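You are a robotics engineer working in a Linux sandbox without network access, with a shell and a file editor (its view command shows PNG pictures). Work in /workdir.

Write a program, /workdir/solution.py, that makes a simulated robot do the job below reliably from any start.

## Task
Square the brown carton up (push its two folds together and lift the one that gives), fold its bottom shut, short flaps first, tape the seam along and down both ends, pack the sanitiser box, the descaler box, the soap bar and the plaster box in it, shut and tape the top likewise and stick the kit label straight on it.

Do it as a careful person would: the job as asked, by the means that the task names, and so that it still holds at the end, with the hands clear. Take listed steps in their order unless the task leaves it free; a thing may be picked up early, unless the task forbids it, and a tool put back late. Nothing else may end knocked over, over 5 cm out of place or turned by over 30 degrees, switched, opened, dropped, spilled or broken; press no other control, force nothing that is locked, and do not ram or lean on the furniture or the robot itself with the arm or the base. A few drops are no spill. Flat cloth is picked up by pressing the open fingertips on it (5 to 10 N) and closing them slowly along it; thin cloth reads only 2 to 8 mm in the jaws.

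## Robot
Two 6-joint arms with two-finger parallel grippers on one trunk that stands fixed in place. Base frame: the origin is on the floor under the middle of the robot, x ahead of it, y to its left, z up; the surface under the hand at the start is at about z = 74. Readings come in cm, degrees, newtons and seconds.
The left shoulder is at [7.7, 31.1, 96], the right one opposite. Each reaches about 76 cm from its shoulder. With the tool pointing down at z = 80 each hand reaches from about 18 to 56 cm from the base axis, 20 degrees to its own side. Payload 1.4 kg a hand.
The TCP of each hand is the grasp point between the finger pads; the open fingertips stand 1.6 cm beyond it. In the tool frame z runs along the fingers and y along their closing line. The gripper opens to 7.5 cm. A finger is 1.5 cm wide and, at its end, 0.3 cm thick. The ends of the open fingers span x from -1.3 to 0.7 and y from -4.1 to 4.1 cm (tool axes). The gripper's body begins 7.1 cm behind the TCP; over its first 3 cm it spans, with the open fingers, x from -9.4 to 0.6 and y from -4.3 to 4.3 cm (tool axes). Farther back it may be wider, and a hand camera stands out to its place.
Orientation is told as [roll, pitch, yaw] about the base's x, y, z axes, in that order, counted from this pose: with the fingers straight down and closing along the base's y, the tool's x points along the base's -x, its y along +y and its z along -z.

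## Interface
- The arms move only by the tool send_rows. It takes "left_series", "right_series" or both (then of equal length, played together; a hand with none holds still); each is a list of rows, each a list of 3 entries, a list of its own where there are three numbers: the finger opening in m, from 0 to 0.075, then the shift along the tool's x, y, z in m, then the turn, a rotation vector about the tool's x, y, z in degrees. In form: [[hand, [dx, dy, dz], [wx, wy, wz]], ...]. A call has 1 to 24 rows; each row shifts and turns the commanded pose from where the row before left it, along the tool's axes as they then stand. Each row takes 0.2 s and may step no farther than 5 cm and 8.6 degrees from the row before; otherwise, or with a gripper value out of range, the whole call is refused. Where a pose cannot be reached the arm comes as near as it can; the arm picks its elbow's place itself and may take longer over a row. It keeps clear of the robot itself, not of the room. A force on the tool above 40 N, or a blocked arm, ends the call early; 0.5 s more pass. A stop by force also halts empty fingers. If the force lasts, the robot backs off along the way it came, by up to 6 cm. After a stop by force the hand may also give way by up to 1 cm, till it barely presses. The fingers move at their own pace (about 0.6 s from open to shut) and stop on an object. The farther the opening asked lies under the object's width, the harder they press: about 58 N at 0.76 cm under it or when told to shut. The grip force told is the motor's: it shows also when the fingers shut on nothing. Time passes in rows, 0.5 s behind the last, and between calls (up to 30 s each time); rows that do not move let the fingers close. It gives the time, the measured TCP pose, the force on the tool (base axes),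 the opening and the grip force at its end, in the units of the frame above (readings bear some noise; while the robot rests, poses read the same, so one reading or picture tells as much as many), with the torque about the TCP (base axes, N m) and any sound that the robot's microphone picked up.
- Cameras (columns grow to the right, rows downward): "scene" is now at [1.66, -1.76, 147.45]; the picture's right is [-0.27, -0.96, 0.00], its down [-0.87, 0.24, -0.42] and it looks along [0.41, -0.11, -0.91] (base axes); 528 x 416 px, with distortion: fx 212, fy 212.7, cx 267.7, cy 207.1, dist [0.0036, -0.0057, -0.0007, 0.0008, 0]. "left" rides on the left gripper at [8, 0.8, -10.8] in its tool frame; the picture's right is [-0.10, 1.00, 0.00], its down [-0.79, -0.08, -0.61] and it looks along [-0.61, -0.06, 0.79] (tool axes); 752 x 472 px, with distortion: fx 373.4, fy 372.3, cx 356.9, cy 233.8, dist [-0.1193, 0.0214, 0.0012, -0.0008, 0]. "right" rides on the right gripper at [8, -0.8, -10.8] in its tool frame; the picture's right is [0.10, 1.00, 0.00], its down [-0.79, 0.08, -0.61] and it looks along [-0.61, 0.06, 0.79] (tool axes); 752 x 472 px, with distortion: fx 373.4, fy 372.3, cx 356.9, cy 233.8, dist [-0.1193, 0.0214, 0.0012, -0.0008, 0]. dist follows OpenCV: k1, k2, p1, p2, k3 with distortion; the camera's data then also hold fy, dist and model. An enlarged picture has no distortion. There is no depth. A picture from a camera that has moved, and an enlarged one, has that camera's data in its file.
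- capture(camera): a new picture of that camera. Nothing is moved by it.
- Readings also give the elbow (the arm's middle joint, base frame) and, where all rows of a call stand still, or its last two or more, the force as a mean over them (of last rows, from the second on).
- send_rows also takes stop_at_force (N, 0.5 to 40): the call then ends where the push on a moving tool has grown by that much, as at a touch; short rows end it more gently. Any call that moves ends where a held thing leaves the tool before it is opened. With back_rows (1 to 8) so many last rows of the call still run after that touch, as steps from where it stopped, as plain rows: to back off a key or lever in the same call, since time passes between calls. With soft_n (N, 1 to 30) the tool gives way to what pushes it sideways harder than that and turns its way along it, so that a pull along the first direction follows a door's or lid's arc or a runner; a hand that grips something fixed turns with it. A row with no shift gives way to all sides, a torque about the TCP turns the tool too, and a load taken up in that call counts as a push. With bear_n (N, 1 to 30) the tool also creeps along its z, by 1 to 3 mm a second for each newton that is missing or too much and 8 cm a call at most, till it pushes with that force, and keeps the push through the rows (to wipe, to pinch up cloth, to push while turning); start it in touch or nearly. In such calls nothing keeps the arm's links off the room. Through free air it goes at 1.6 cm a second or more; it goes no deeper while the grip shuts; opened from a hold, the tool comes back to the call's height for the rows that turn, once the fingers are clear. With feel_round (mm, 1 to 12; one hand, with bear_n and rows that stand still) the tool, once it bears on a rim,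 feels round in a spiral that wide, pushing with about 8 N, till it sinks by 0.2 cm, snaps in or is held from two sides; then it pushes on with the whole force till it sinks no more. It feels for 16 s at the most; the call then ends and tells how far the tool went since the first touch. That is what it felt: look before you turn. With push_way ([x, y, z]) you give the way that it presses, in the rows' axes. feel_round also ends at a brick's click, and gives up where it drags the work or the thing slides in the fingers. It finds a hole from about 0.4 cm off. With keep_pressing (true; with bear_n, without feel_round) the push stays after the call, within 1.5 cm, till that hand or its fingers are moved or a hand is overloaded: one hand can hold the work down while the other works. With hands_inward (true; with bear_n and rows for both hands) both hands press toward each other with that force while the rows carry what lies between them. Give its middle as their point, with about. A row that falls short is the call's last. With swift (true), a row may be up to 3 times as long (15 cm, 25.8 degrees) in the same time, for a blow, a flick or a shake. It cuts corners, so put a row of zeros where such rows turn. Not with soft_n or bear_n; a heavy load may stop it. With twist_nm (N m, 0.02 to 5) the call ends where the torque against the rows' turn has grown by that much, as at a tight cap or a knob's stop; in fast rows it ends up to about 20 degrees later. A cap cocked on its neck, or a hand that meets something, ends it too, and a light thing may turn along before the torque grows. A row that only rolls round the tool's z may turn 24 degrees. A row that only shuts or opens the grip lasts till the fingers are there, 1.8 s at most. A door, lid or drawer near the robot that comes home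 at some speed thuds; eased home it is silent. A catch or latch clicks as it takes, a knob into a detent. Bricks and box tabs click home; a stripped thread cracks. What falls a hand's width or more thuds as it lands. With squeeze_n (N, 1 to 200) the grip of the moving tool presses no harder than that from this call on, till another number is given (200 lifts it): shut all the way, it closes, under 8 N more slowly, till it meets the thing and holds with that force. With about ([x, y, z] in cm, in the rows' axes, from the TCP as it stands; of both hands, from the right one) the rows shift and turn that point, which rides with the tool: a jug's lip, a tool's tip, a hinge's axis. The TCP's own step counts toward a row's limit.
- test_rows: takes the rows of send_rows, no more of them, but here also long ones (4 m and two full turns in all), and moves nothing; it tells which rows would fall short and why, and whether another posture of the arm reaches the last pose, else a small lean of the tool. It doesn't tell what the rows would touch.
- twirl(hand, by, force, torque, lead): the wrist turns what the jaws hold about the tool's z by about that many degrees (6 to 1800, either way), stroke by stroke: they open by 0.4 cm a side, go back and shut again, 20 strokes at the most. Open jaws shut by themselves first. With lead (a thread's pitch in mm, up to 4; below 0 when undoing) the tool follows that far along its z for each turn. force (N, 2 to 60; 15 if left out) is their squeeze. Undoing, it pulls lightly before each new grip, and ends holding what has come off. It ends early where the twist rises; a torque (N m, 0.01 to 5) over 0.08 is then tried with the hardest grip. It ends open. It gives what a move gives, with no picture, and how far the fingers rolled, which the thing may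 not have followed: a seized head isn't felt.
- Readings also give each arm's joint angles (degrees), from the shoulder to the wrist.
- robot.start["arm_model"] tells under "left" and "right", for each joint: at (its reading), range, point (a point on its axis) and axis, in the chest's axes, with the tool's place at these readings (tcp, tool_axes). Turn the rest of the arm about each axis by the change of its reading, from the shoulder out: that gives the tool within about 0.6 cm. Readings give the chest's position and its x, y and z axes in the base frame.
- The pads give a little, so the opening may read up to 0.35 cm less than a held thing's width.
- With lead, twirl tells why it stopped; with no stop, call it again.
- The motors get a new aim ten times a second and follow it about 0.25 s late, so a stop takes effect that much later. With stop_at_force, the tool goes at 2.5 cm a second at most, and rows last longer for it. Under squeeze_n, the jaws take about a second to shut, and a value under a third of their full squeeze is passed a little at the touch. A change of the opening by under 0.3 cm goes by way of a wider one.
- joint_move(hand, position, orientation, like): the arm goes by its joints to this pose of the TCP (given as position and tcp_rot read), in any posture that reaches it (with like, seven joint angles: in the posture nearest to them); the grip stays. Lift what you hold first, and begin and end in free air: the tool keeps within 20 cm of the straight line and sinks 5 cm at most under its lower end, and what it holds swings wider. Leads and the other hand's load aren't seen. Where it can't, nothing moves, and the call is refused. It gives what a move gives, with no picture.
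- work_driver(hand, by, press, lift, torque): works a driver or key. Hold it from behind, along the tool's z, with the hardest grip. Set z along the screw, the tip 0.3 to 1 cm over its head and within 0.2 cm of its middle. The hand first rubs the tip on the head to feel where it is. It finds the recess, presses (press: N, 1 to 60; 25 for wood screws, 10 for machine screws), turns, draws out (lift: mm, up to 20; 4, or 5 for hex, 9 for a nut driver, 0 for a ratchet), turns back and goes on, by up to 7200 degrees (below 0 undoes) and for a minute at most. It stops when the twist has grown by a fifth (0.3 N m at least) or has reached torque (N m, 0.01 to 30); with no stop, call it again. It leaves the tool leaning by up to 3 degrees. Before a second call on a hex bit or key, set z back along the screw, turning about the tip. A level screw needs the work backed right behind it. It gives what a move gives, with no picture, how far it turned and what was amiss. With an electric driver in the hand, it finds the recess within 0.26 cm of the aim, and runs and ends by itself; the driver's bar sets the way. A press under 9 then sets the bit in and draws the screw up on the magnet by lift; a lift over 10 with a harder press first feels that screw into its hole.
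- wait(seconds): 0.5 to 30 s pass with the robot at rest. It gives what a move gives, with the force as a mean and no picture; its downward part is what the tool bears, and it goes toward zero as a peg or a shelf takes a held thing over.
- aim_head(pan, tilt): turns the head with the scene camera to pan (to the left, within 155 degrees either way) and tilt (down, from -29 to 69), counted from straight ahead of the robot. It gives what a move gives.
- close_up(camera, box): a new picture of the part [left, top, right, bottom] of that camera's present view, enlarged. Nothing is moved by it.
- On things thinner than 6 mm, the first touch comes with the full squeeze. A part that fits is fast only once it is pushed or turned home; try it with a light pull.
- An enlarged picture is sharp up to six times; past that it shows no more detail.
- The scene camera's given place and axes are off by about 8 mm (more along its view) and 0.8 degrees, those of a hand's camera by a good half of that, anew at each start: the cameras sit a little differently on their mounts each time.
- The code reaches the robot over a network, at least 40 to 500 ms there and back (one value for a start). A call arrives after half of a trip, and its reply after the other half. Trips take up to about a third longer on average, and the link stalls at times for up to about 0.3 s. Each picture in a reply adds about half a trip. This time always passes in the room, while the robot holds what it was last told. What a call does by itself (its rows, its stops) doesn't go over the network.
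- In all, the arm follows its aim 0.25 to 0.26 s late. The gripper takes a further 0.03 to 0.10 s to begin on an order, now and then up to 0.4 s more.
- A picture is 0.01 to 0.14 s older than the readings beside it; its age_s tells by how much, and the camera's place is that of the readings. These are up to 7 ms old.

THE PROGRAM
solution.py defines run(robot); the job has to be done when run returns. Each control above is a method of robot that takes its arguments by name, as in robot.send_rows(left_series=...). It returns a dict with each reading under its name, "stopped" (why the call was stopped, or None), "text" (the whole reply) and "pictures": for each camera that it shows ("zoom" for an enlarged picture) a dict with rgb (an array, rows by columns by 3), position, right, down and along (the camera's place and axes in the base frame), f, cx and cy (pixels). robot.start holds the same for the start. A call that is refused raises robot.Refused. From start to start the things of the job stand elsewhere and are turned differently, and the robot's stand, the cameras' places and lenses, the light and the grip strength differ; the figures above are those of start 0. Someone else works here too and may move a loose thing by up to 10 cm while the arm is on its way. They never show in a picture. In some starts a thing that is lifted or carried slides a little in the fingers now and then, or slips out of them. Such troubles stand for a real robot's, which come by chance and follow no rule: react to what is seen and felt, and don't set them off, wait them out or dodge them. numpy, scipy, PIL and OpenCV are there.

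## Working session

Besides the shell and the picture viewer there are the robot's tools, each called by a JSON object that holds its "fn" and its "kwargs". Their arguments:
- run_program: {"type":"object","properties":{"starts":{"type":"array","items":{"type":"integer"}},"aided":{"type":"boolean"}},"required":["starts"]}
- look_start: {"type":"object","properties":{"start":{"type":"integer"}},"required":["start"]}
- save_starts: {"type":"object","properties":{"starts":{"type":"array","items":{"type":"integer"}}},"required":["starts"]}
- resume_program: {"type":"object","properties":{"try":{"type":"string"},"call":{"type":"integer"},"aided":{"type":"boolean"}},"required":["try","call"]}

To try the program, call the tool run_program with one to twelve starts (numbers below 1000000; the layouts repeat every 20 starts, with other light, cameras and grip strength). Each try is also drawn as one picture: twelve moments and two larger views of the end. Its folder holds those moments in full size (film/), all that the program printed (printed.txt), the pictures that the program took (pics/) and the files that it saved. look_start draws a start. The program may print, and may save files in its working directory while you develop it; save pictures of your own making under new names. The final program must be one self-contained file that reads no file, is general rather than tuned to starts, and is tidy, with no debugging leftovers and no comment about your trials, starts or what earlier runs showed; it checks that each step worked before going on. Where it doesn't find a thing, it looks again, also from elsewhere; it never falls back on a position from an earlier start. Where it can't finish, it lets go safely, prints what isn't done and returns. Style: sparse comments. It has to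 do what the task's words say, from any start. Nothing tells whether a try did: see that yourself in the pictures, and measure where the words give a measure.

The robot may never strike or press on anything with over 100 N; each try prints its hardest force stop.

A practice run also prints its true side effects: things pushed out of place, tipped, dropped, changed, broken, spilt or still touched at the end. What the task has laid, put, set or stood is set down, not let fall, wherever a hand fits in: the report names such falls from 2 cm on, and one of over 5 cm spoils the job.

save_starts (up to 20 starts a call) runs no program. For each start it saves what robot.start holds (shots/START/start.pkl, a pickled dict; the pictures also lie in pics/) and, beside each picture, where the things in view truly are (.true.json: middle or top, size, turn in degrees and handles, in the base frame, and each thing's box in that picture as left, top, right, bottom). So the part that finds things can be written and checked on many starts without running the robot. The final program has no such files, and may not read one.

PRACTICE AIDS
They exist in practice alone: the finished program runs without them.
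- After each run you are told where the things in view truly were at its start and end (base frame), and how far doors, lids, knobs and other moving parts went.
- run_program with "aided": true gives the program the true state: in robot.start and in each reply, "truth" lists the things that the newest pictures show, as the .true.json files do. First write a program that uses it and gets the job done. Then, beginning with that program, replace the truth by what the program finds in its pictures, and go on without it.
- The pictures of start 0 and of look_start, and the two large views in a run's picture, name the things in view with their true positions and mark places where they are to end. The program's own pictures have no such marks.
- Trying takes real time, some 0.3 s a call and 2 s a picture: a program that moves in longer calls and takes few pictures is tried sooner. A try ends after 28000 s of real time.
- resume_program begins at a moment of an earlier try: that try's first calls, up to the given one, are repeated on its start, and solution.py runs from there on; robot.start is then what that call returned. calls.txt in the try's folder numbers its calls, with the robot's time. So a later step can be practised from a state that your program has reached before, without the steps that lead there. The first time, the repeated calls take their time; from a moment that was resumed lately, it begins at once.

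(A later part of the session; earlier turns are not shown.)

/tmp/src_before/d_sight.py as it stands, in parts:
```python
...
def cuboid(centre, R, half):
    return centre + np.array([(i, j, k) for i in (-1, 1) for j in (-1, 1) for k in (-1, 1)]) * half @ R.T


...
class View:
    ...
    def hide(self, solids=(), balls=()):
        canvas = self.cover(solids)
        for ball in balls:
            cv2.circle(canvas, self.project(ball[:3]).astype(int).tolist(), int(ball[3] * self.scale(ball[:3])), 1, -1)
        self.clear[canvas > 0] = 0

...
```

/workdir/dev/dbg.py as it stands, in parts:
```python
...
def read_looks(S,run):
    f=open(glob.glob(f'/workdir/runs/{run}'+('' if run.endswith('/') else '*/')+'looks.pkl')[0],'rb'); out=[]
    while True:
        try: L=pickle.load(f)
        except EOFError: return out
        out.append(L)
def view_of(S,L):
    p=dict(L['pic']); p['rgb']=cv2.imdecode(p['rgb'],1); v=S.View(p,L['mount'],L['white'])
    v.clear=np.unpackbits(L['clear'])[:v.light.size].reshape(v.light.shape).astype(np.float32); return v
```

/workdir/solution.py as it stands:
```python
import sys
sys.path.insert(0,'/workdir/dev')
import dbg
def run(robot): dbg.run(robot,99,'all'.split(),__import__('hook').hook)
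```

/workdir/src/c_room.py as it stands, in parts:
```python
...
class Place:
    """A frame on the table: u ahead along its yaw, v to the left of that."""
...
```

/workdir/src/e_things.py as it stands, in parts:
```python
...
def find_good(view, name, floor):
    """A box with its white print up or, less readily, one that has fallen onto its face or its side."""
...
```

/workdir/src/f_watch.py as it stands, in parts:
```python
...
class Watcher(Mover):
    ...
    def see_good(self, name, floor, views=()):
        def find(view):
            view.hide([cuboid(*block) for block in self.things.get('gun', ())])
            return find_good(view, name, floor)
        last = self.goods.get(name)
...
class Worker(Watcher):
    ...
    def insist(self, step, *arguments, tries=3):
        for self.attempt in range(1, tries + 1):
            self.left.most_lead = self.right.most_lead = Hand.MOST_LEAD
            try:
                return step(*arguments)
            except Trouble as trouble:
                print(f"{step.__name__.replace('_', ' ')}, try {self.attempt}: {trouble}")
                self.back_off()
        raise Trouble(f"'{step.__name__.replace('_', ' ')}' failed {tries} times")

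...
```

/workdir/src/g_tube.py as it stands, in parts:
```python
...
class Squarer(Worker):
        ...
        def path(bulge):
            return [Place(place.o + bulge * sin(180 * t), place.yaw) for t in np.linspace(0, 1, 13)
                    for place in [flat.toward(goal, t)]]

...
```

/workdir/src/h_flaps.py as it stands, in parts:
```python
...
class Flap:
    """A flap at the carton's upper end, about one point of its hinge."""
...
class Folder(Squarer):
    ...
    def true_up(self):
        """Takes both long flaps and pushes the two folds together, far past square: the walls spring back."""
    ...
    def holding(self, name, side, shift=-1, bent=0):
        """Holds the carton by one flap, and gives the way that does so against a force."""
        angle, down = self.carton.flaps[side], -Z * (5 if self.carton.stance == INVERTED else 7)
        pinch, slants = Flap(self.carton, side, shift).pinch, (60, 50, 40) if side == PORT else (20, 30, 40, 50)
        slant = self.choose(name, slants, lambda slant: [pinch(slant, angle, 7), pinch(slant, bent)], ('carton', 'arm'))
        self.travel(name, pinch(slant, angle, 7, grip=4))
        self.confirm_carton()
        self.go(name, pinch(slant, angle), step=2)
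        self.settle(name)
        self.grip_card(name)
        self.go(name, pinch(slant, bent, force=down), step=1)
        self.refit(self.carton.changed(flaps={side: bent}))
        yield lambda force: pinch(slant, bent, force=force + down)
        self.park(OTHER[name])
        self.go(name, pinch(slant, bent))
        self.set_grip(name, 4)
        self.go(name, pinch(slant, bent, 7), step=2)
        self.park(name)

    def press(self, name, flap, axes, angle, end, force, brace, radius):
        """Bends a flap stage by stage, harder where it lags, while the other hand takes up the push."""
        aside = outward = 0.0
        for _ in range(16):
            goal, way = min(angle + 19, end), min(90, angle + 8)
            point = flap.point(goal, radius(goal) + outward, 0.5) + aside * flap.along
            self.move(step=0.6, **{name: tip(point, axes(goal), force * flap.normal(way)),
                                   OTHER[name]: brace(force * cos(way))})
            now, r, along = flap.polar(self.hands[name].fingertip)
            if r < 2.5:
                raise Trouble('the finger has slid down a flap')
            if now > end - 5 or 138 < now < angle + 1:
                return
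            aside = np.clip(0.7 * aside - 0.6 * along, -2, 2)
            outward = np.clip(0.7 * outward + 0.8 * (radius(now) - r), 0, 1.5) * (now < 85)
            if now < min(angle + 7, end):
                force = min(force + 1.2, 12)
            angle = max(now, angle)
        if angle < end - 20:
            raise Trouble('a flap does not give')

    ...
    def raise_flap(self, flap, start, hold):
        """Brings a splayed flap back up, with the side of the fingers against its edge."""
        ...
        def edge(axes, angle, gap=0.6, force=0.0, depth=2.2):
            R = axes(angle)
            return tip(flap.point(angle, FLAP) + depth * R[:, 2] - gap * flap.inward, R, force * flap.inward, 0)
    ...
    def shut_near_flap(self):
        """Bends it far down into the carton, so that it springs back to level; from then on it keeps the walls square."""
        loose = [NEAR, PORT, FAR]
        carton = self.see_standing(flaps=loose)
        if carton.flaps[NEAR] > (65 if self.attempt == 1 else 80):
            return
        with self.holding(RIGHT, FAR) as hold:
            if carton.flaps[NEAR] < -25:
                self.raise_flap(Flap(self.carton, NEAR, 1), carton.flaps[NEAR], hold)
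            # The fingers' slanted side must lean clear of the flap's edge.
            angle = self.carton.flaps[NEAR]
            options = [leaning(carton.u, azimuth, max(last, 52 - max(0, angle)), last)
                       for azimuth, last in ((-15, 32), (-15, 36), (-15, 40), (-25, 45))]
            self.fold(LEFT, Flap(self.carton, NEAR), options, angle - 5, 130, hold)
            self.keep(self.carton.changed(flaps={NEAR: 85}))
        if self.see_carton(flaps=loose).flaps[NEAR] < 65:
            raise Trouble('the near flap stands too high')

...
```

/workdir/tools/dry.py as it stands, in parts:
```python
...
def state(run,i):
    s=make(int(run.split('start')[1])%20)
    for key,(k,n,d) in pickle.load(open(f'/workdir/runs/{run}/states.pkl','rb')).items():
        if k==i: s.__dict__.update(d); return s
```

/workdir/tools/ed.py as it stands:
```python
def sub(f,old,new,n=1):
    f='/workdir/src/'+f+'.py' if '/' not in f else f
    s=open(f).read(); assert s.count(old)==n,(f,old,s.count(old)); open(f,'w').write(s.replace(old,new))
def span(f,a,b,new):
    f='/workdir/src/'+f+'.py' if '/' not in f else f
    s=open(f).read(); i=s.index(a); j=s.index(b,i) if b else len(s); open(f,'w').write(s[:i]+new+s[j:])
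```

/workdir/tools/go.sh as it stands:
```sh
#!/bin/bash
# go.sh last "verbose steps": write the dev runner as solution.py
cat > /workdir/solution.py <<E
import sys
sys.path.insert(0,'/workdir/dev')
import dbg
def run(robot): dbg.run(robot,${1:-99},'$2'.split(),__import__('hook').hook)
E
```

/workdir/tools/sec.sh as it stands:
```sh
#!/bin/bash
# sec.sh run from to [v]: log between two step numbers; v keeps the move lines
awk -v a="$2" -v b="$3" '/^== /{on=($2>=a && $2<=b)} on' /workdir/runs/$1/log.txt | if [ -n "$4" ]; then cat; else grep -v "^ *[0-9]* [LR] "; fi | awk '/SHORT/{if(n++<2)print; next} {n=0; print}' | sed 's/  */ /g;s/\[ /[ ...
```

```bash
cd /workdir; tools/sec.sh 117_start62 14 14 v | sed -n '14,34p' | cut -c1-110; python - <<'E'
import sys; sys.path.insert(0,'tools')
from dry import *
import dbg
for L in dbg.read_looks(S,'117_start62/')[78:82]:
    t=L['T'].get('descaler box'); print(L['k'],L['by'],t and (t['centre'],t['yaw'],t['tilt']),L['hands']['right'][0])
E
```

```text
 relay l [40 2] 0 0 (0, 0)
 440 L [-10.4 15.4 9.8] err [0 -0.3 0.1] [0 -1 0] F [-3 2 -1] o 4.37 ld 0.4 bw=93 bbf=90 fbf=88 lbf=90 lw=87 C
 441 L [-10.4 15.4 4.8] err [-0.5 -0.2 -0.3] [1 0 0] F [-1 0 0] o 4.37 ld 0.9 bw=93 bbf=90 fbf=88 lbf=90 lw=87
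 442 L [-10.4 15.4 4.8] err [-0.3 0 -0.5] [0 1 0] F [-3 3 -1] o 4.37 ld 0.2 bw=93 bbf=90 fbf=88 lbf=90 lw=87 C
 443 L [-10.4 15.4 4.8] err [-0.2 0 -0.4] [0 1 0] F [1 0 -1] o 4.37 ld 1.9 bw=93 bbf=90 fbf=88 lbf=90 lw=87 C[
 444 L [-10.4 15.4 2.6] err [-0.3 -0.1 0.5] [-1 0 1] F [-1 1 5] o 4.37 ld 1.6 bw=93 bbf=90 fbf=88 lbf=90 lw=87
 445 L [-10.4 15.4 2.6] err [-0.3 -0.1 -0.4] [0 0 1] F [-1 1 1] o 7.01 ld 0.7 bw=93 bbf=90 fbf=88 lbf=90 lw=87
 446 L [-10.4 15.4 9.8] err [0.4 -0.2 -0.2] [-1 0 1] F [1 0 -1] o 7.01 ld 1.4 bw=93 bbf=90 fbf=88 lbf=90 lw=87
 447 L [-44.4 48 28] err [-0.2 -0.3 0] [0 0 1] F [1 1 1] o 7.01 ld 0.5 fbf=88 lw=87 lbf=90 C[41.2 -16.7 79.4] 
 descaler box#79 [39.6 2.1] 2 err [0 0] 1
 450 R [-12.8 14 9.8] err [-0.5 0.3 0] [0 0 0] F [-1 -1 0] o 6.98 ld 0.7 rtf=-73 bw=93 rw=87 rbf=90 bbf=90 fbf
 452 R [-12.8 14 5.8] err [-0.6 -0.1 0] [-1 0 0] F [-1 1 1] o 6.98 ld 1.3 bw=93 rw=87 rtf=-73 bbf=90 fbf=88 lb
 453 R [-12.8 14 5.8] err [0.2 0.2 -0.2] [0 0 0] F [1 0 1] o 6.98 ld 1.3 bw=93 rw=87 rtf=-73 bbf=90 fbf=88 lbf
 454 R [-12.8 14 5.8] err [-0.4 -0.7 -0.2] [-1 1 0] F [1 1 0] o 6.98 ld 0.6 bw=93 rw=87 rtf=-73 bbf=90 fbf=88 
 455 R [-12.8 14 2.8] err [-0.4 -0.4 -0.2] [-1 1 0] F [0 0 1] o 6.98 ld 1.3 bw=93 rw=87 bbf=90 rtf=-73 fbf=88 
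 456 R [-12.8 14 2.8] err [0.2 0.7 0.2] [1 -1 0] F [-1 -2 0] o 6.98 ld 0.6 bw=93 rw=87 bbf=90 rtf=-73 fbf=88 l
 457 R [-12.8 14 2.8] err [-0.2 -0.3 -0.2] [0 1 0] F [0 0 0] o 6.98 ld 1.2 bw=93 rw=87 bbf=90 rtf=-73 fbf=88 l
 458 R [-12.8 14 2.8] err [-0.3 -0.5 -0.2] [-1 1 0] F [0 0 3] o 4.43 ld 1.1 bw=93 rw=87 bbf=90 rtf=-73 fbf=88 
 459 R [-12.8 14 2.8] err [-0.3 -0.5 -0.2] [-1 1 0] F [0 0 2] o 4.43 ld 1.1 bw=93 rw=87 bbf=90 rtf=-73 fbf=88 
 460 R [-12.8 14 9.8] err [0 -0.2 -0.3] [0 1 0] F [0 0 -1] o 4.42 ld 1.5 rtf=-73 bw=93 rw=87 bbf=90 fbf=88 lbf
 461 R [-2.5 0 23.6] err [-0.1 0.1 -0.4] [0 1 0] F [-2 0 -1] o 4.42 ld 0.9 bw=93 rtf=-73 rw=87 lw=87 bbf=90 lb
79 seek ([39.6, 2.1, 75.5], 3.0, 0) [ 25.8 -46.7 102.1]
80 confirm_carton ([39.2, -14.8, 92.2], -33.0, 77) [ 39.4 -15.1  97.2]
81 see_carton ([37.8, 4.3, 77.9], -97.0, 90) [ 25.7 -46.8 102. ]
82 confirm_carton ([37.8, 4.3, 77.9], -97.0, 90) [ 25.7 -46.8 102. ]
```

```bash
cd /workdir; cat > /tmp/e2.py <<'E'
from ed import *
sub('src/h_flaps.py','''            if now > end - 5 or 138 < now < angle + 1:
                return''','''            # In the full carton the goods stop a short flap, and the finger would slide off its end.
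            if now > end - 5 or now > 124 and (r > 6.7 or now < angle + 1 and (now > 138 or force > 9)):
                return''')
sub('src/h_flaps.py','''        if carton.flaps[NEAR] > (65 if self.attempt == 1 else 80):
            return
        with self.holding(RIGHT, FAR) as hold:
            if carton.flaps[NEAR] < -25:
                self.raise_flap(Flap(self.carton, NEAR, 1), carton.flaps[NEAR], hold)
            # The fingers' slanted side must lean clear of the flap's edge.
            angle = self.carton.flaps[NEAR]''','''        with self.holding(RIGHT, *((FAR, -1) if carton.flaps[FAR] < 35 else (STARBOARD, 5))) as hold:
            if carton.flaps[NEAR] < -25:
                self.raise_flap(Flap(self.carton, NEAR, 1), carton.flaps[NEAR], hold)
            # The fingers' slanted side must lean clear of the flap's edge.
            angle = min(self.carton.flaps[NEAR], 20)''')
sub('src/h_flaps.py','angle - 5, 130, hold)','angle - 5, 141, hold)')
sub('src/h_flaps.py','''        pinch, slants = Flap(self.carton, side, shift).pinch, (60, 50, 40) if side == PORT else (20, 30, 40, 50)''',
'''        pinch = Flap(self.carton, side, shift).pinch
        slants = {PORT: (60, 50, 40), FAR: (20, 30, 40, 50), STARBOARD: (0, -15, 15, 30)}[side]''')
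sub('src/f_watch.py','''            view.hide([cuboid(*block) for block in self.things.get('gun', ())])
''','''            view.hide([cuboid(*block) for block in self.things.get('leaflet', ())]
                      + [self.gun(0, 0, GUN_HEIGHT) + part @ self.gun.R.T for part in (GUN_HANDLE, GUN_ROLL)])
''')
sub('src/f_watch.py','''            except Trouble as trouble:
                print(f"{step''','''            except (Trouble, ValueError) as trouble:
                print(f"{step''')
E
PYTHONPATH=tools python /tmp/e2.py; cat > /tmp/t1.py <<'E'
import sys; sys.path.insert(0,'tools')
from dry import *
import dbg
for run in ('117_start67','117_start65','117_start69'):
    s=state(run,8); s.notes={}; s.stepname='near'; s.attempt=2
    print(s.carton.values); s.shut_near_flap(); print(s.notes)
s=state('117_start61',5); s.notes={}; s.stepname='true'; s.attempt=1
print(s.carton.values)
try: s.true_up()
except Trouble as t: print(t)
print(s.notes)
Ls=dbg.read_looks(S,'117_start60/')
for L in Ls:
    t=L['T'].get('soap bar'); g=L['T'].get('red tape gun')
    if t and g and t['centre'][1]<-25 and L['by'] in('sweep','seek'):
        v=dbg.view_of(S,L); gun=Place(g['handles'][0],g['yaw']); v.hide([gun(0,0,GUN_HEIGHT)+p@gun.R.T for p in (GUN_HANDLE,GUN_ROLL)])
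        f=find_good(v,'soap bar',0); print(L['k'],L['by'],t['centre'],t['yaw'],f and (f.o,f.yaw,f.size))
E
python /tmp/t1.py
```

```text
[ 43.2 -22.9 -25.5  89.9  82.5 -22.   88.   -1. ]
{}
[ 38.8 -17.9 -22.4  89.2  85.  -17.   89.   -1. ]
{('near', 'press', '', 'ARM'): np.float64(-0.09280371576705093), ('near', 'fold', '', 'ARM'): np.float64(0.04382187237968438)}
[ 42.2 -21.  -23.6  89.3  82.5 -21.   86.   -1. ]
{}
[ 42.7 -28.6 -26.2  46.1   0.  -17.    0.    0. ]
{}
95 seek [37.1, -33.9, 75.3] 149.0 (array([ 37.2, -34.1,  74. ]), 148.88560612542318, array([7.5, 4.6, 2.6]))
98 seek [47.7, -39.9, 75.3] 161.0 (array([ 47.9, -40.1,  74. ]), 161.74442258677254, array([7.5, 4.6, 2.6]))
99 sweep [47.7, -39.9, 75.3] 161.0 (array([ 47.9, -40. ,  74. ]), 158.69224486011592, array([7.5, 4.6, 2.6]))
100 seek [47.7, -39.9, 75.3] 161.0 None
101 seek [47.7, -39.9, 75.3] 161.0 None
102 seek [47.7, -39.9, 75.3] 161.0 None
103 sweep [47.7, -39.9, 75.3] 161.0 (array([ 47.9, -40. ,  74. ]), 158.69224486011592, array([7.5, 4.6, 2.6]))
104 seek [47.7, -39.9, 75.3] 161.0 None
105 seek [47.7, -39.9, 75.3] 161.0 None
106 sweep [47.7, -39.9, 75.3] 161.0 (array([ 47.9, -40. ,  74. ]), 158.69224486011592, array([7.5, 4.6, 2.6]))
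107 seek [47.7, -39.9, 75.3] 161.0 None
110 seek [47.7, -39.9, 75.3] 161.0 None
111 sweep [47.7, -39.9, 75.3] 161.0 (array([ 47.9, -40. ,  74. ]), 158.69224486011592, array([7.5, 4.6, 2.6]))
112 seek [47.7, -39.9, 75.3] 161.0 None
113 seek [47.7, -39.9, 75.3] 161.0 None
114 sweep [47.7, -39.9, 75.3] 161.0 (array([ 47.9, -40. ,  74. ]), 158.69224486011592, array([7.5, 4.6, 2.6]))
115 seek [47.7, -39.9, 75.3] 161.0 None
117 seek [47.7, -39.9, 75.3] 161.0 (array([ 47.9, -40.1,  74. ]), 161.02706774754637, array([7.5, 4.6, 2.6]))
136 seek [47.7, -39.9, 75.3] 161.0 (array([ 47.9, -40.1,  74. ]), 161.1524278211756, array([7.5, 4.6, 2.6]))
144 seek [47.7, -39.9, 75.3] 161.0 None
152 seek [47.7, -39.9, 75.3] 161.0 (array([ 47.9, -40.1,  74. ]), 161.16070811500205, array([7.5, 4.6, 2.6]))
154 seek [47.7, -39.9, 75.3] 161.0 (array([ 47.9, -40.1,  74. ]), 160.99511151357626, array([7.5, 4.6, 2.6]))
```

```bash
cd /workdir; tools/go.sh 99 all; timeout 100 python tools/dry.py 12 15 2>&1 | cut -c1-330
```

```text
12 spot [ 39. -25.] -30 slides 1 (3.6, 20, 1, 0) r40:37,-43 r20:37,-43 17s
     open_up BODY -0.2; open_up travel BODY -0.2; shut_near_flap raise_flap BODY -1.6
15 spot [ 43. -18.] -25 slides 2 (-3.6, 20, 1, 0) l0:37,5 l0:37,5 l0:31,5 l0:31,5 29s
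     shut_near_flap raise_flap BODY -1.5
```

{"fn": "run_program", "kwargs": {"starts": [72,73,74,75,76,77,78,79,81,83,84,85], "aided": true}}

```text
start 72: the program ran to its end; ended at 1714 s after 824 calls; force stops 0; side effects: none; picture: runs/118_start72/film.png
truly, at the start (base frame, cm): brown carton middle [48.1, -23.1, 74.2], turned -109.0 degrees; sanitiser box middle [49.6, 8.3, 76.6], turned -92.0 degrees; brown carton inside top [43.9, -21.6, 81.3], turned -109.0 degrees; descaler box middle [49.6, -3.7, 76.3], turned -88.0 degrees; soap bar middle [41.2, 8.3, 76.1], turned -92.0 degrees; plaster box middle [41.2, -3.7, 76.2], turned -88.0 degrees; kit label middle [58.9, 4.6, 81.5], turned -85.0 degrees; brown carton front bottom flap middle [39.9, -20.2, 74.2], turned to 0.0 degrees (shut 90.0, open 0.0); brown carton left bottom flap middle [41.3, -17.5, 74.8], turned to 0.0 degrees (shut 90.0, open 0.0); brown carton back bottom flap middle [35.3, -33.4, 75.1], turned to 0.0 degrees (shut 90.0, open 0.0); brown carton left wall middle [49.1, -20.2, 74.8], turned to 2.0 degrees (shut 90.0, open 0.0); brown carton back wall middle [43.4, -36.3, 75.1], turned to 178.0 degrees (shut 90.0, open 0.0); brown carton left top flap middle [56.8, -23.0, 74.8], turned to 0.0 degrees (shut 90.0, open 0.0); brown carton front top flap middle [56.2, -26.0, 74.2], turned to 0.0 degrees (shut 90.0, open 0.0); brown carton back top flap middle [51.6, -39.2, 75.1], turned to 0.0 degrees (shut 90.0, open 0.0); stores board middle [45.4, 2.3, 74.4], turned -90.0 degrees
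truly, at the end (base frame, cm): brown carton middle [35.0, -30.4, 79.2], turned 145.0 degrees; sanitiser box middle [42.4, -22.6, 76.4], turned 145.0 degrees; descaler box middle [39.0, -28.8, 76.1], turned 146.0 degrees; soap bar middle [32.8, -24.0, 76.0], turned 146.0 degrees; plaster box middle [36.2, -17.8, 77.7], turned 140.0 degrees; kit label middle [58.9, 4.6, 81.5], turned -85.0 degrees; brown carton front top flap middle [35.0, -30.4, 87.9], turned to 0.6 degrees (shut 90.0, open 0.0); brown carton left top flap middle [47.4, -30.3, 87.5], turned to -1.1 degrees (shut 90.0, open 0.0); brown carton right top flap middle [33.5, -20.5, 85.0], turned to 71.9 degrees (shut 90.0, open 0.0); brown carton left wall middle [47.4, -30.3, 79.2], turned to 89.2 degrees (shut 90.0, open 0.0); brown carton front bottom flap middle [37.0, -27.5, 74.2], turned to 90.0 degrees (shut 90.0, open 0.0); brown carton back top flap middle [43.1, -18.5, 87.9], turned to -1.2 degrees (shut 90.0, open 0.0); brown carton right wall middle [30.7, -18.6, 79.2], turned to 89.2 degrees (shut 90.0, open 0.0); red tape gun middle [48.8, -57.8, 76.9], turned 29.0 degrees; brown carton left bottom flap middle [44.4, -28.3, 74.5], turned to 89.7 degrees (shut 90.0, open 0.0); brown carton back wall middle [43.1, -18.5, 79.2], turned to 90.8 degrees (shut 90.0, open 0.0)
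truly, parts that move: brown carton front bottom flap turns from 90 (shut) to 0 (open) degrees: 0 at the start, -9 to 90.3 on the way, 90 at the end; brown carton left bottom flap turns from 90 (shut) to 0 (open) degrees: 0 at the start, 0 to 141.7 on the way, 89.7 at the end; brown carton back bottom flap turns from 90 (shut) to 0 (open) degrees: 0 at the start, -51.4 to 90.3 on the way, 90 at the end; brown carton left wall turns from 90 (shut) to 0 (open) degrees: 2 at the start, 2 to 135 on the way, 89.2 at the end; brown carton back wall turns from 90 (shut) to 0 (open) degrees: 178 at the start, 45 to 178 on the way, 90.8 at the end; brown carton left top flap turns from 90 (shut) to 0 (open) degrees: 0 at the start, -1.1 to 2.6 on the way, -1.1 at the end; brown carton front top flap turns from 90 (shut) to 0 (open) degrees: 0 at the start, -1.4 to 10.9 on the way, 0.6 at the end; brown carton back top flap turns from 90 (shut) to 0 (open) degrees: 0 at the start, -1.9 to 4.3 on the way, -1.2 at the end
crack, try 1: the flap did not come up
tape, try 1: the strip has a gap
shut near flap, try 1: a move was stopped: stopped in row 1 (left hand): the arm was blocked; the commanded pose is now the measured one
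shut near flap, try 2: a move was stopped: stopped in row 1 (left hand): the arm was blocked; the commanded pose is now the measured one
shut near flap, try 3: a move was stopped: stopped in row 1 (left hand): the arm was blocked; the commanded pose is now the measured one

start 73: the program ran to its end; ended at 1870 s after 828 calls; force stops 0; side effects: none; picture: runs/118_start73/film.png
truly, at the start (base frame, cm): brown carton middle [43.5, -18.3, 74.2], turned -96.0 degrees; sanitiser box middle [34.5, 0.6, 76.6], turned 92.0 degrees; brown carton inside top [39.1, -17.8, 81.3], turned -96.0 degrees; descaler box middle [33.6, 12.6, 76.3], turned 97.0 degrees; soap bar middle [42.9, 1.2, 76.1], turned 92.0 degrees; plaster box middle [42.0, 13.2, 76.2], turned 97.0 degrees; kit label middle [57.6, 8.3, 81.5], turned -109.0 degrees; brown carton front bottom flap middle [34.9, -17.4, 74.2], turned to 0.0 degrees (shut 90.0, open 0.0); brown carton left bottom flap middle [35.6, -14.4, 74.8], turned to 0.0 degrees (shut 90.0, open 0.0); brown carton back bottom flap middle [33.5, -31.3, 75.1], turned to 0.0 degrees (shut 90.0, open 0.0); brown carton left wall middle [43.8, -15.3, 74.8], turned to 2.0 degrees (shut 90.0, open 0.0); brown carton back wall middle [42.1, -32.2, 75.1], turned to 178.0 degrees (shut 90.0, open 0.0); brown carton left top flap middle [52.0, -16.1, 74.8], turned to 0.0 degrees (shut 90.0, open 0.0); brown carton front top flap middle [52.1, -19.1, 74.2], turned to 0.0 degrees (shut 90.0, open 0.0); brown carton back top flap middle [50.7, -33.1, 75.1], turned to 0.0 degrees (shut 90.0, open 0.0); stores board middle [38.3, 6.9, 74.4], turned 94.0 degrees
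truly, at the end (base frame, cm): brown carton middle [42.0, -27.8, 79.2], turned 152.0 degrees; sanitiser box middle [48.9, -19.1, 76.4], turned -26.0 degrees; descaler box middle [47.0, -26.0, 76.2], turned -26.0 degrees; soap bar middle [40.0, -22.3, 76.0], turned -24.0 degrees; plaster box middle [41.6, -16.1, 76.1], turned -27.0 degrees; kit label middle [44.0, -24.2, 84.5], turned -119.0 degrees; brown carton front top flap middle [43.7, -24.6, 84.3], turned to 90.3 degrees (shut 90.0, open 0.0); red tape gun middle [45.7, -57.6, 76.9], turned -9.0 degrees; brown carton right top flap middle [39.5, -18.3, 83.9], turned to 90.0 degrees (shut 90.0, open 0.0); brown carton left top flap middle [51.2, -24.6, 83.9], turned to 90.0 degrees (shut 90.0, open 0.0); brown carton right wall middle [36.4, -16.6, 79.2], turned to 89.8 degrees (shut 90.0, open 0.0); brown carton back top flap middle [47.1, -18.3, 84.3], turned to 89.9 degrees (shut 90.0, open 0.0); brown carton left wall middle [54.4, -26.2, 79.2], turned to 89.8 degrees (shut 90.0, open 0.0); folded teal t-shirt middle [58.4, 62.8, 76.9], turned -89.0 degrees
truly, parts that move: brown carton front bottom flap turns from 90 (shut) to 0 (open) degrees: 0 at the start, -9.1 to 90.3 on the way, 90 at the end; brown carton left bottom flap turns from 90 (shut) to 0 (open) degrees: 0 at the start, 0 to 136.7 on the way, 89.7 at the end; brown carton back bottom flap turns from 90 (shut) to 0 (open) degrees: 0 at the start, -45.5 to 90.3 on the way, 90 at the end; brown carton left wall turns from 90 (shut) to 0 (open) degrees: 2 at the start, 2 to 135 on the way, 89.8 at the end; brown carton back wall turns from 90 (shut) to 0 (open) degrees: 178 at the start, 45 to 178 on the way, 90.2 at the end; brown carton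 left top flap turns from 90 (shut) to 0 (open) degrees: 0 at the start, -0.4 to 141.1 on the way, 90 at the end; brown carton front top flap turns from 90 (shut) to 0 (open) degrees: 0 at the start, -0.5 to 90.3 on the way, 90.3 at the end; brown carton back top flap turns from 90 (shut) to 0 (open) degrees: 0 at the start, -17.5 to 90.3 on the way, 89.9 at the end

start 74: the program ran to its end; ended at 1784 s after 878 calls; force stops 0; side effects: none; picture: runs/118_start74/film.png
truly, at the start (base frame, cm): brown carton middle [32.9, -14.1, 74.2], turned -75.0 degrees; sanitiser box middle [34.7, 23.1, 76.6], turned -106.0 degrees; brown carton inside top [28.6, -15.3, 81.3], turned -75.0 degrees; descaler box middle [32.0, 11.4, 76.3], turned -101.0 degrees; soap bar middle [26.6, 25.0, 76.1], turned -106.0 degrees; plaster box middle [23.8, 13.3, 76.2], turned -101.0 degrees; kit label middle [49.9, 9.3, 81.5], turned -56.0 degrees; brown carton left wall middle [32.1, -11.2, 74.8], turned to 2.0 degrees (shut 90.0, open 0.0); brown carton left top flap middle [40.1, -9.1, 74.8], turned to 0.0 degrees (shut 90.0, open 0.0); brown carton front top flap middle [41.2, -11.9, 74.2], turned to 0.0 degrees (shut 90.0, open 0.0); brown carton back wall middle [36.5, -27.6, 75.1], turned to 178.0 degrees (shut 90.0, open 0.0); brown carton back top flap middle [44.8, -25.4, 75.1], turned to 0.0 degrees (shut 90.0, open 0.0); brown carton left bottom flap middle [24.1, -13.3, 74.8], turned to 0.0 degrees (shut 90.0, open 0.0); brown carton front bottom flap middle [24.5, -16.4, 74.2], turned to 0.0 degrees (shut 90.0, open 0.0); brown carton back bottom flap middle [28.2, -29.9, 75.1], turned to 0.0 degrees (shut 90.0, open 0.0); stores board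 middle [29.3, 18.2, 74.4], turned -103.0 degrees
truly, at the end (base frame, cm): brown carton middle [38.7, -24.2, 79.2], turned 154.0 degrees; sanitiser box middle [45.3, -15.0, 76.4], turned 150.0 degrees; brown carton inside top [41.8, -17.7, 74.8], turned 154.0 degrees; descaler box middle [43.8, -21.9, 76.2], turned 155.0 degrees; soap bar middle [36.7, -18.1, 76.0], turned -28.0 degrees; plaster box middle [38.1, -12.2, 76.1], turned 150.0 degrees; kit label middle [40.6, -20.3, 84.5], turned -115.0 degrees; red tape gun middle [37.6, -54.9, 76.9], turned -3.0 degrees; brown carton front top flap middle [40.2, -21.0, 84.3], turned to 90.3 degrees (shut 90.0, open 0.0); brown carton right top flap middle [35.8, -14.6, 83.9], turned to 90.0 degrees (shut 90.0, open 0.0); brown carton left top flap middle [47.6, -20.7, 83.9], turned to 90.0 degrees (shut 90.0, open 0.0); stores board middle [29.3, 18.2, 74.4], turned -103.0 degrees; brown carton front bottom flap middle [40.2, -21.0, 74.2], turned to 90.0 degrees (shut 90.0, open 0.0); brown carton back top flap middle [43.1, -14.3, 84.3], turned to 90.0 degrees (shut 90.0, open 0.0); brown carton right wall middle [32.5, -13.1, 79.2], turned to 88.2 degrees (shut 90.0, open 0.0); folded teal t-shirt middle [53.4, 67.8, 76.9], turned -89.0 degrees
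truly, parts that move: brown carton left wall turns from 90 (shut) to 0 (open) degrees: 2 at the start, 2 to 135 on the way, 88.2 at the end; brown carton left top flap turns from 90 (shut) to 0 (open) degrees: 0 at the start, -0.6 to 141.1 on the way, 90 at the end; brown carton front top flap turns from 90 (shut) to 0 (open) degrees: 0 at the start, -0.9 to 90.4 on the way, 90.3 at the end; brown carton back wall turns from 90 (shut) to 0 (open) degrees: 178 at the start, 45 to 178 on the way, 91.8 at the end; brown carton back top flap turns from 90 (shut) to 0 (open) degrees: 0 at the start, -15.8 to 90.3 on the way, 90 at the end; brown carton left bottom flap turns from 90 (shut) to 0 (open) degrees: 0 at the start, -0.3 to 147.6 on the way, 89.7 at the end; brown carton front bottom flap turns from 90 (shut) to 0 (open) degrees: 0 at the start, -9.6 to 90.3 on the way, 90 at the end; brown carton back bottom flap turns from 90 (shut) to 0 (open) degrees: 0 at the start, -38.3 to 90.3 on the way, 90 at the end
tape, try 1: the strip has a gap

start 75: the program ran to its end; ended at 1715 s after 865 calls; force stops 0; side effects: none; picture: runs/118_start75/film.png
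truly, at the start (base frame, cm): brown carton middle [36.4, -11.2, 74.2], turned 14.0 degrees; sanitiser box middle [38.1, 30.1, 76.6], turned -95.0 degrees; brown carton inside top [37.5, -15.5, 81.3], turned 14.0 degrees; descaler box middle [37.6, 18.1, 76.3], turned -90.0 degrees; soap bar middle [29.7, 30.4, 76.1], turned -95.0 degrees; plaster box middle [29.2, 18.5, 76.2], turned -90.0 degrees; kit label middle [56.6, 21.0, 81.5], turned -119.0 degrees; stores board middle [33.6, 24.3, 74.4], turned -92.0 degrees; brown carton left wall middle [33.5, -11.9, 74.8], turned to 2.0 degrees (shut 90.0, open 0.0); brown carton left bottom flap middle [35.5, -19.9, 74.8], turned to 0.0 degrees (shut 90.0, open 0.0); brown carton left top flap middle [31.5, -4.0, 74.8], turned to 0.0 degrees (shut 90.0, open 0.0); brown carton front bottom flap middle [38.5, -19.6, 74.2], turned to 0.0 degrees (shut 90.0, open 0.0); brown carton front top flap middle [34.3, -2.8, 74.2], turned to 0.0 degrees (shut 90.0, open 0.0); brown carton back wall middle [50.0, -7.8, 75.1], turned to 178.0 degrees (shut 90.0, open 0.0); brown carton back bottom flap middle [52.1, -16.1, 75.1], turned to 0.0 degrees (shut 90.0, open 0.0); label feeder middle [59.9, 19.1, 77.7], turned -119.0 degrees
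truly, at the end (base frame, cm): brown carton middle [42.6, -23.2, 79.2], turned 154.0 degrees; sanitiser box middle [49.0, -14.0, 76.4], turned 151.0 degrees; brown carton inside top [45.7, -16.7, 74.8], turned 154.0 degrees; descaler box middle [46.3, -20.2, 76.1], turned 153.0 degrees; soap bar middle [39.0, -17.1, 76.0], turned 148.0 degrees; plaster box middle [40.7, -11.6, 76.1], turned -25.0 degrees; kit label middle [44.4, -19.9, 84.5], turned -116.0 degrees; red tape gun middle [46.2, -46.1, 76.9], turned 4.0 degrees; stores board middle [33.6, 24.3, 74.4], turned -92.0 degrees; brown carton front top flap middle [44.1, -20.0, 84.3], turned to 90.3 degrees (shut 90.0, open 0.0); brown carton right top flap middle [39.6, -13.7, 83.9], turned to 90.0 degrees (shut 90.0, open 0.0); brown carton left top flap middle [51.4, -19.6, 83.9], turned to 90.0 degrees (shut 90.0, open 0.0); brown carton right wall middle [36.3, -12.2, 79.2], turned to 88.3 degrees (shut 90.0, open 0.0); brown carton front bottom flap middle [44.1, -20.0, 74.2], turned to 90.0 degrees (shut 90.0, open 0.0); brown carton back top flap middle [46.9, -13.3, 84.3], turned to 90.0 degrees (shut 90.0, open 0.0); brown carton left wall middle [54.7, -21.0, 79.2], turned to 88.3 degrees (shut 90.0, open 0.0)
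truly, parts that move: brown carton left wall turns from 90 (shut) to 0 (open) degrees: 2 at the start, 2 to 135 on the way, 88.3 at the end; brown carton left bottom flap turns from 90 (shut) to 0 (open) degrees: 0 at the start, 0 to 146.4 on the way, 89.7 at the end; brown carton left top flap turns from 90 (shut) to 0 (open) degrees: 0 at the start, -0.8 to 141.1 on the way, 90 at the end; brown carton front bottom flap turns from 90 (shut) to 0 (open) degrees: 0 at the start, -9.7 to 90.3 on the way, 90 at the end; brown carton front top flap turns from 90 (shut) to 0 (open) degrees: 0 at the start, -0.8 to 90.3 on the way, 90.3 at the end; brown carton back wall turns from 90 (shut) to 0 (open) degrees: 178 at the start, 45 to 178 on the way, 91.7 at the end; brown carton back bottom flap turns from 90 (shut) to 0 (open) degrees: 0 at the start, -39.2 to 90.3 on the way, 90 at the end; brown carton back top flap turns from 90 (shut) to 0 (open) degrees: 0 at the start, -16.2 to 90.3 on the way, 90 at the end
tape, try 1: a move was stopped: stopped in row 10 (right hand): the held thing left the tool; the commanded pose is now the measured one

start 76: the program ran to its end; ended at 1682 s after 787 calls; force stops 0; side effects: none; picture: runs/118_start76/film.png
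truly, at the start (base frame, cm): brown carton middle [36.2, -17.6, 74.2], turned -95.0 degrees; sanitiser box middle [29.9, 3.3, 76.6], turned 106.0 degrees; brown carton inside top [31.7, -17.2, 81.3], turned -95.0 degrees; descaler box middle [26.1, 14.7, 76.3], turned 111.0 degrees; soap bar middle [37.9, 5.9, 76.1], turned 106.0 degrees; plaster box middle [34.1, 17.3, 76.2], turned 111.0 degrees; kit label middle [48.3, 1.5, 81.5], turned -95.0 degrees; stores board middle [32.0, 10.3, 74.4], turned 108.0 degrees; brown carton left bottom flap middle [28.2, -13.9, 74.8], turned to 0.0 degrees (shut 90.0, open 0.0); label feeder middle [52.1, 1.1, 77.7], turned -95.0 degrees; brown carton front bottom flap middle [27.6, -16.9, 74.2], turned to 0.0 degrees (shut 90.0, open 0.0); brown carton left wall middle [36.4, -14.6, 74.8], turned to 2.0 degrees (shut 90.0, open 0.0); brown carton back bottom flap middle [26.4, -30.8, 75.1], turned to 0.0 degrees (shut 90.0, open 0.0); brown carton back wall middle [35.0, -31.5, 75.1], turned to 178.0 degrees (shut 90.0, open 0.0); brown carton left top flap middle [44.6, -15.3, 74.8], turned to 0.0 degrees (shut 90.0, open 0.0); brown carton front top flap middle [44.8, -18.3, 74.2], turned to 0.0 degrees (shut 90.0, open 0.0)
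truly, at the end (base frame, cm): brown carton middle [40.7, -26.3, 79.2], turned 152.0 degrees; sanitiser box middle [48.7, -18.4, 76.5], turned -35.0 degrees; brown carton inside top [44.0, -20.0, 74.8], turned 152.0 degrees; descaler box middle [45.5, -24.4, 76.2], turned -28.0 degrees; soap bar middle [38.6, -20.3, 76.0], turned -30.0 degrees; plaster box middle [40.1, -14.2, 76.1], turned -29.0 degrees; kit label middle [42.9, -23.6, 84.5], turned -117.0 degrees; red tape gun middle [40.5, -58.3, 76.9], turned 24.0 degrees; brown carton front top flap middle [42.4, -23.2, 84.3], turned to 90.3 degrees (shut 90.0, open 0.0); brown carton right top flap middle [38.1, -16.7, 83.9], turned to 90.0 degrees (shut 90.0, open 0.0); brown carton left top flap middle [49.7, -23.1, 83.9], turned to 90.0 degrees (shut 90.0, open 0.0); folded teal t-shirt middle [53.3, 62.8, 76.9], turned -89.0 degrees; brown carton right wall middle [34.9, -15.1, 79.2], turned to 88.2 degrees (shut 90.0, open 0.0); brown carton front bottom flap middle [42.4, -23.2, 74.2], turned to 90.0 degrees (shut 90.0, open 0.0); brown carton back top flap middle [45.4, -16.6, 84.3], turned to 89.6 degrees (shut 90.0, open 0.0); folded teal t-shirt middle [54.0, 63.1, 74.9], turned -91.0 degrees
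truly, parts that move: brown carton left bottom flap turns from 90 (shut) to 0 (open) degrees: 0 at the start, 0 to 143.3 on the way, 89.7 at the end; brown carton front bottom flap turns from 90 (shut) to 0 (open) degrees: 0 at the start, -9.2 to 90.4 on the way, 90 at the end; brown carton left wall turns from 90 (shut) to 0 (open) degrees: 2 at the start, 2 to 135 on the way, 88.2 at the end; brown carton back bottom flap turns from 90 (shut) to 0 (open) degrees: 0 at the start, -41.2 to 90.4 on the way, 90 at the end; brown carton back wall turns from 90 (shut) to 0 (open) degrees: 178 at the start, 45 to 178 on the way, 91.8 at the end; brown carton left top flap turns from 90 (shut) to 0 (open) degrees: 0 at the start, -0.9 to 141.1 on the way, 90 at the end; brown carton front top flap turns from 90 (shut) to 0 (open) degrees: 0 at the start, -0.8 to 90.3 on the way, 90.3 at the end; brown carton back top flap turns from 90 (shut) to 0 (open) degrees: 0 at the start, -16.8 to 90.3 on the way, 89.6 at the end

start 77: the program ran to its end; ended at 936 s after 445 calls; force stops 0; side effects: none; picture: runs/118_start77/film.png
truly, at the start (base frame, cm): brown carton middle [34.5, -16.4, 74.2], turned -71.0 degrees; sanitiser box middle [33.0, 17.6, 76.6], turned -1.0 degrees; brown carton inside top [30.3, -17.9, 81.3], turned -71.0 degrees; descaler box middle [45.0, 18.0, 76.3], turned 4.0 degrees; soap bar middle [33.3, 9.2, 76.1], turned -1.0 degrees; plaster box middle [45.3, 9.6, 76.2], turned 4.0 degrees; kit label middle [56.4, -0.6, 81.5], turned -98.0 degrees; brown carton left bottom flap middle [25.7, -16.2, 74.8], turned to 0.0 degrees (shut 90.0, open 0.0); brown carton left wall middle [33.5, -13.6, 74.8], turned to 2.0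 degrees (shut 90.0, open 0.0); brown carton front bottom flap middle [26.3, -19.2, 74.2], turned to 0.0 degrees (shut 90.0, open 0.0); brown carton left top flap middle [41.4, -10.9, 74.8], turned to 0.0 degrees (shut 90.0, open 0.0); brown carton front top flap middle [42.7, -13.7, 74.2], turned to 0.0 degrees (shut 90.0, open 0.0); brown carton back bottom flap middle [30.8, -32.5, 75.1], turned to 0.0 degrees (shut 90.0, open 0.0); brown carton back wall middle [39.0, -29.7, 75.1], turned to 178.0 degrees (shut 90.0, open 0.0); brown carton back top flap middle [47.2, -26.9, 75.1], turned to 0.0 degrees (shut 90.0, open 0.0); folded teal t-shirt middle [58.4, 57.8, 76.9], turned -89.0 degrees
truly, at the end (base frame, cm): brown carton middle [34.4, -17.4, 86.3], turned 95.0 degrees; sanitiser box middle [33.0, 17.6, 76.6], turned -1.0 degrees; descaler box middle [45.0, 18.0, 76.3], turned 4.0 degrees; soap bar middle [33.3, 9.2, 76.1], turned -1.0 degrees; plaster box middle [45.3, 9.6, 76.2], turned 4.0 degrees; kit label middle [56.4, -0.6, 81.5], turned -98.0 degrees; red tape gun middle [40.7, -45.5, 76.7], turned 70.0 degrees; brown carton left top flap middle [45.7, -26.3, 89.2], turned to 1.4 degrees (shut 90.0, open 0.0); brown carton left wall middle [41.2, -26.8, 82.3], turned to 87.2 degrees (shut 90.0, open 0.0); brown carton front top flap middle [39.1, -17.0, 93.6], turned to -1.1 degrees (shut 90.0, open 0.0); brown carton left bottom flap middle [38.2, -23.4, 78.5], turned to 88.6 degrees (shut 90.0, open 0.0); brown carton front bottom flap middle [32.6, -17.6, 78.6], turned to 49.1 degrees (shut 90.0, open 0.0); folded teal t-shirt middle [58.4, 57.8, 76.9], turned -89.0 degrees; brown carton back top flap middle [49.1, -15.6, 86.2], turned to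 33.5 degrees (shut 90.0, open 0.0); folded teal t-shirt middle [59.1, 58.1, 74.9], turned -91.0 degrees; brown carton back bottom flap middle [40.0, -16.3, 74.2], turned to 56.6 degrees (shut 90.0, open 0.0)
truly, parts that move: brown carton left bottom flap turns from 90 (shut) to 0 (open) degrees: 0 at the start, -0.1 to 144.1 on the way, 88.6 at the end; brown carton left wall turns from 90 (shut) to 0 (open) degrees: 2 at the start, 2 to 135 on the way, 87.2 at the end; brown carton front bottom flap turns from 90 (shut) to 0 (open) degrees: 0 at the start, -9.2 to 89.9 on the way, 49.1 at the end; brown carton left top flap turns from 90 (shut) to 0 (open) degrees: 0 at the start, 0 to 1.4 on the way, 1.4 at the end; brown carton front top flap turns from 90 (shut) to 0 (open) degrees: 0 at the start, -1.5 to 12.2 on the way, -1.1 at the end; brown carton back bottom flap turns from 90 (shut) to 0 (open) degrees: 0 at the start, -44.3 to 90.3 on the way, 56.6 at the end; brown carton back wall turns from 90 (shut) to 0 (open) degrees: 178 at the start, 45 to 178 on the way, 92.8 at the end; brown carton back top flap turns from 90 (shut) to 0 (open) degrees: 0 at the start, -2.9 to 68.7 on the way, 33.5 at the end
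tape, try 1: a move was stopped: stopped in row 2 (right hand): the held thing left the tool; the commanded pose is now the measured one
tape, try 2: the tape gun was not found
tape, try 3: the tape gun was not found
turn over, try 1: the carton has not turned over
turn over, try 2: a move was stopped: stopped in row 12 (left hand): the arm was blocked (hand on something outside); the commanded pose is now the measured one
turn over, try 3: an arm does not get past the robot itself

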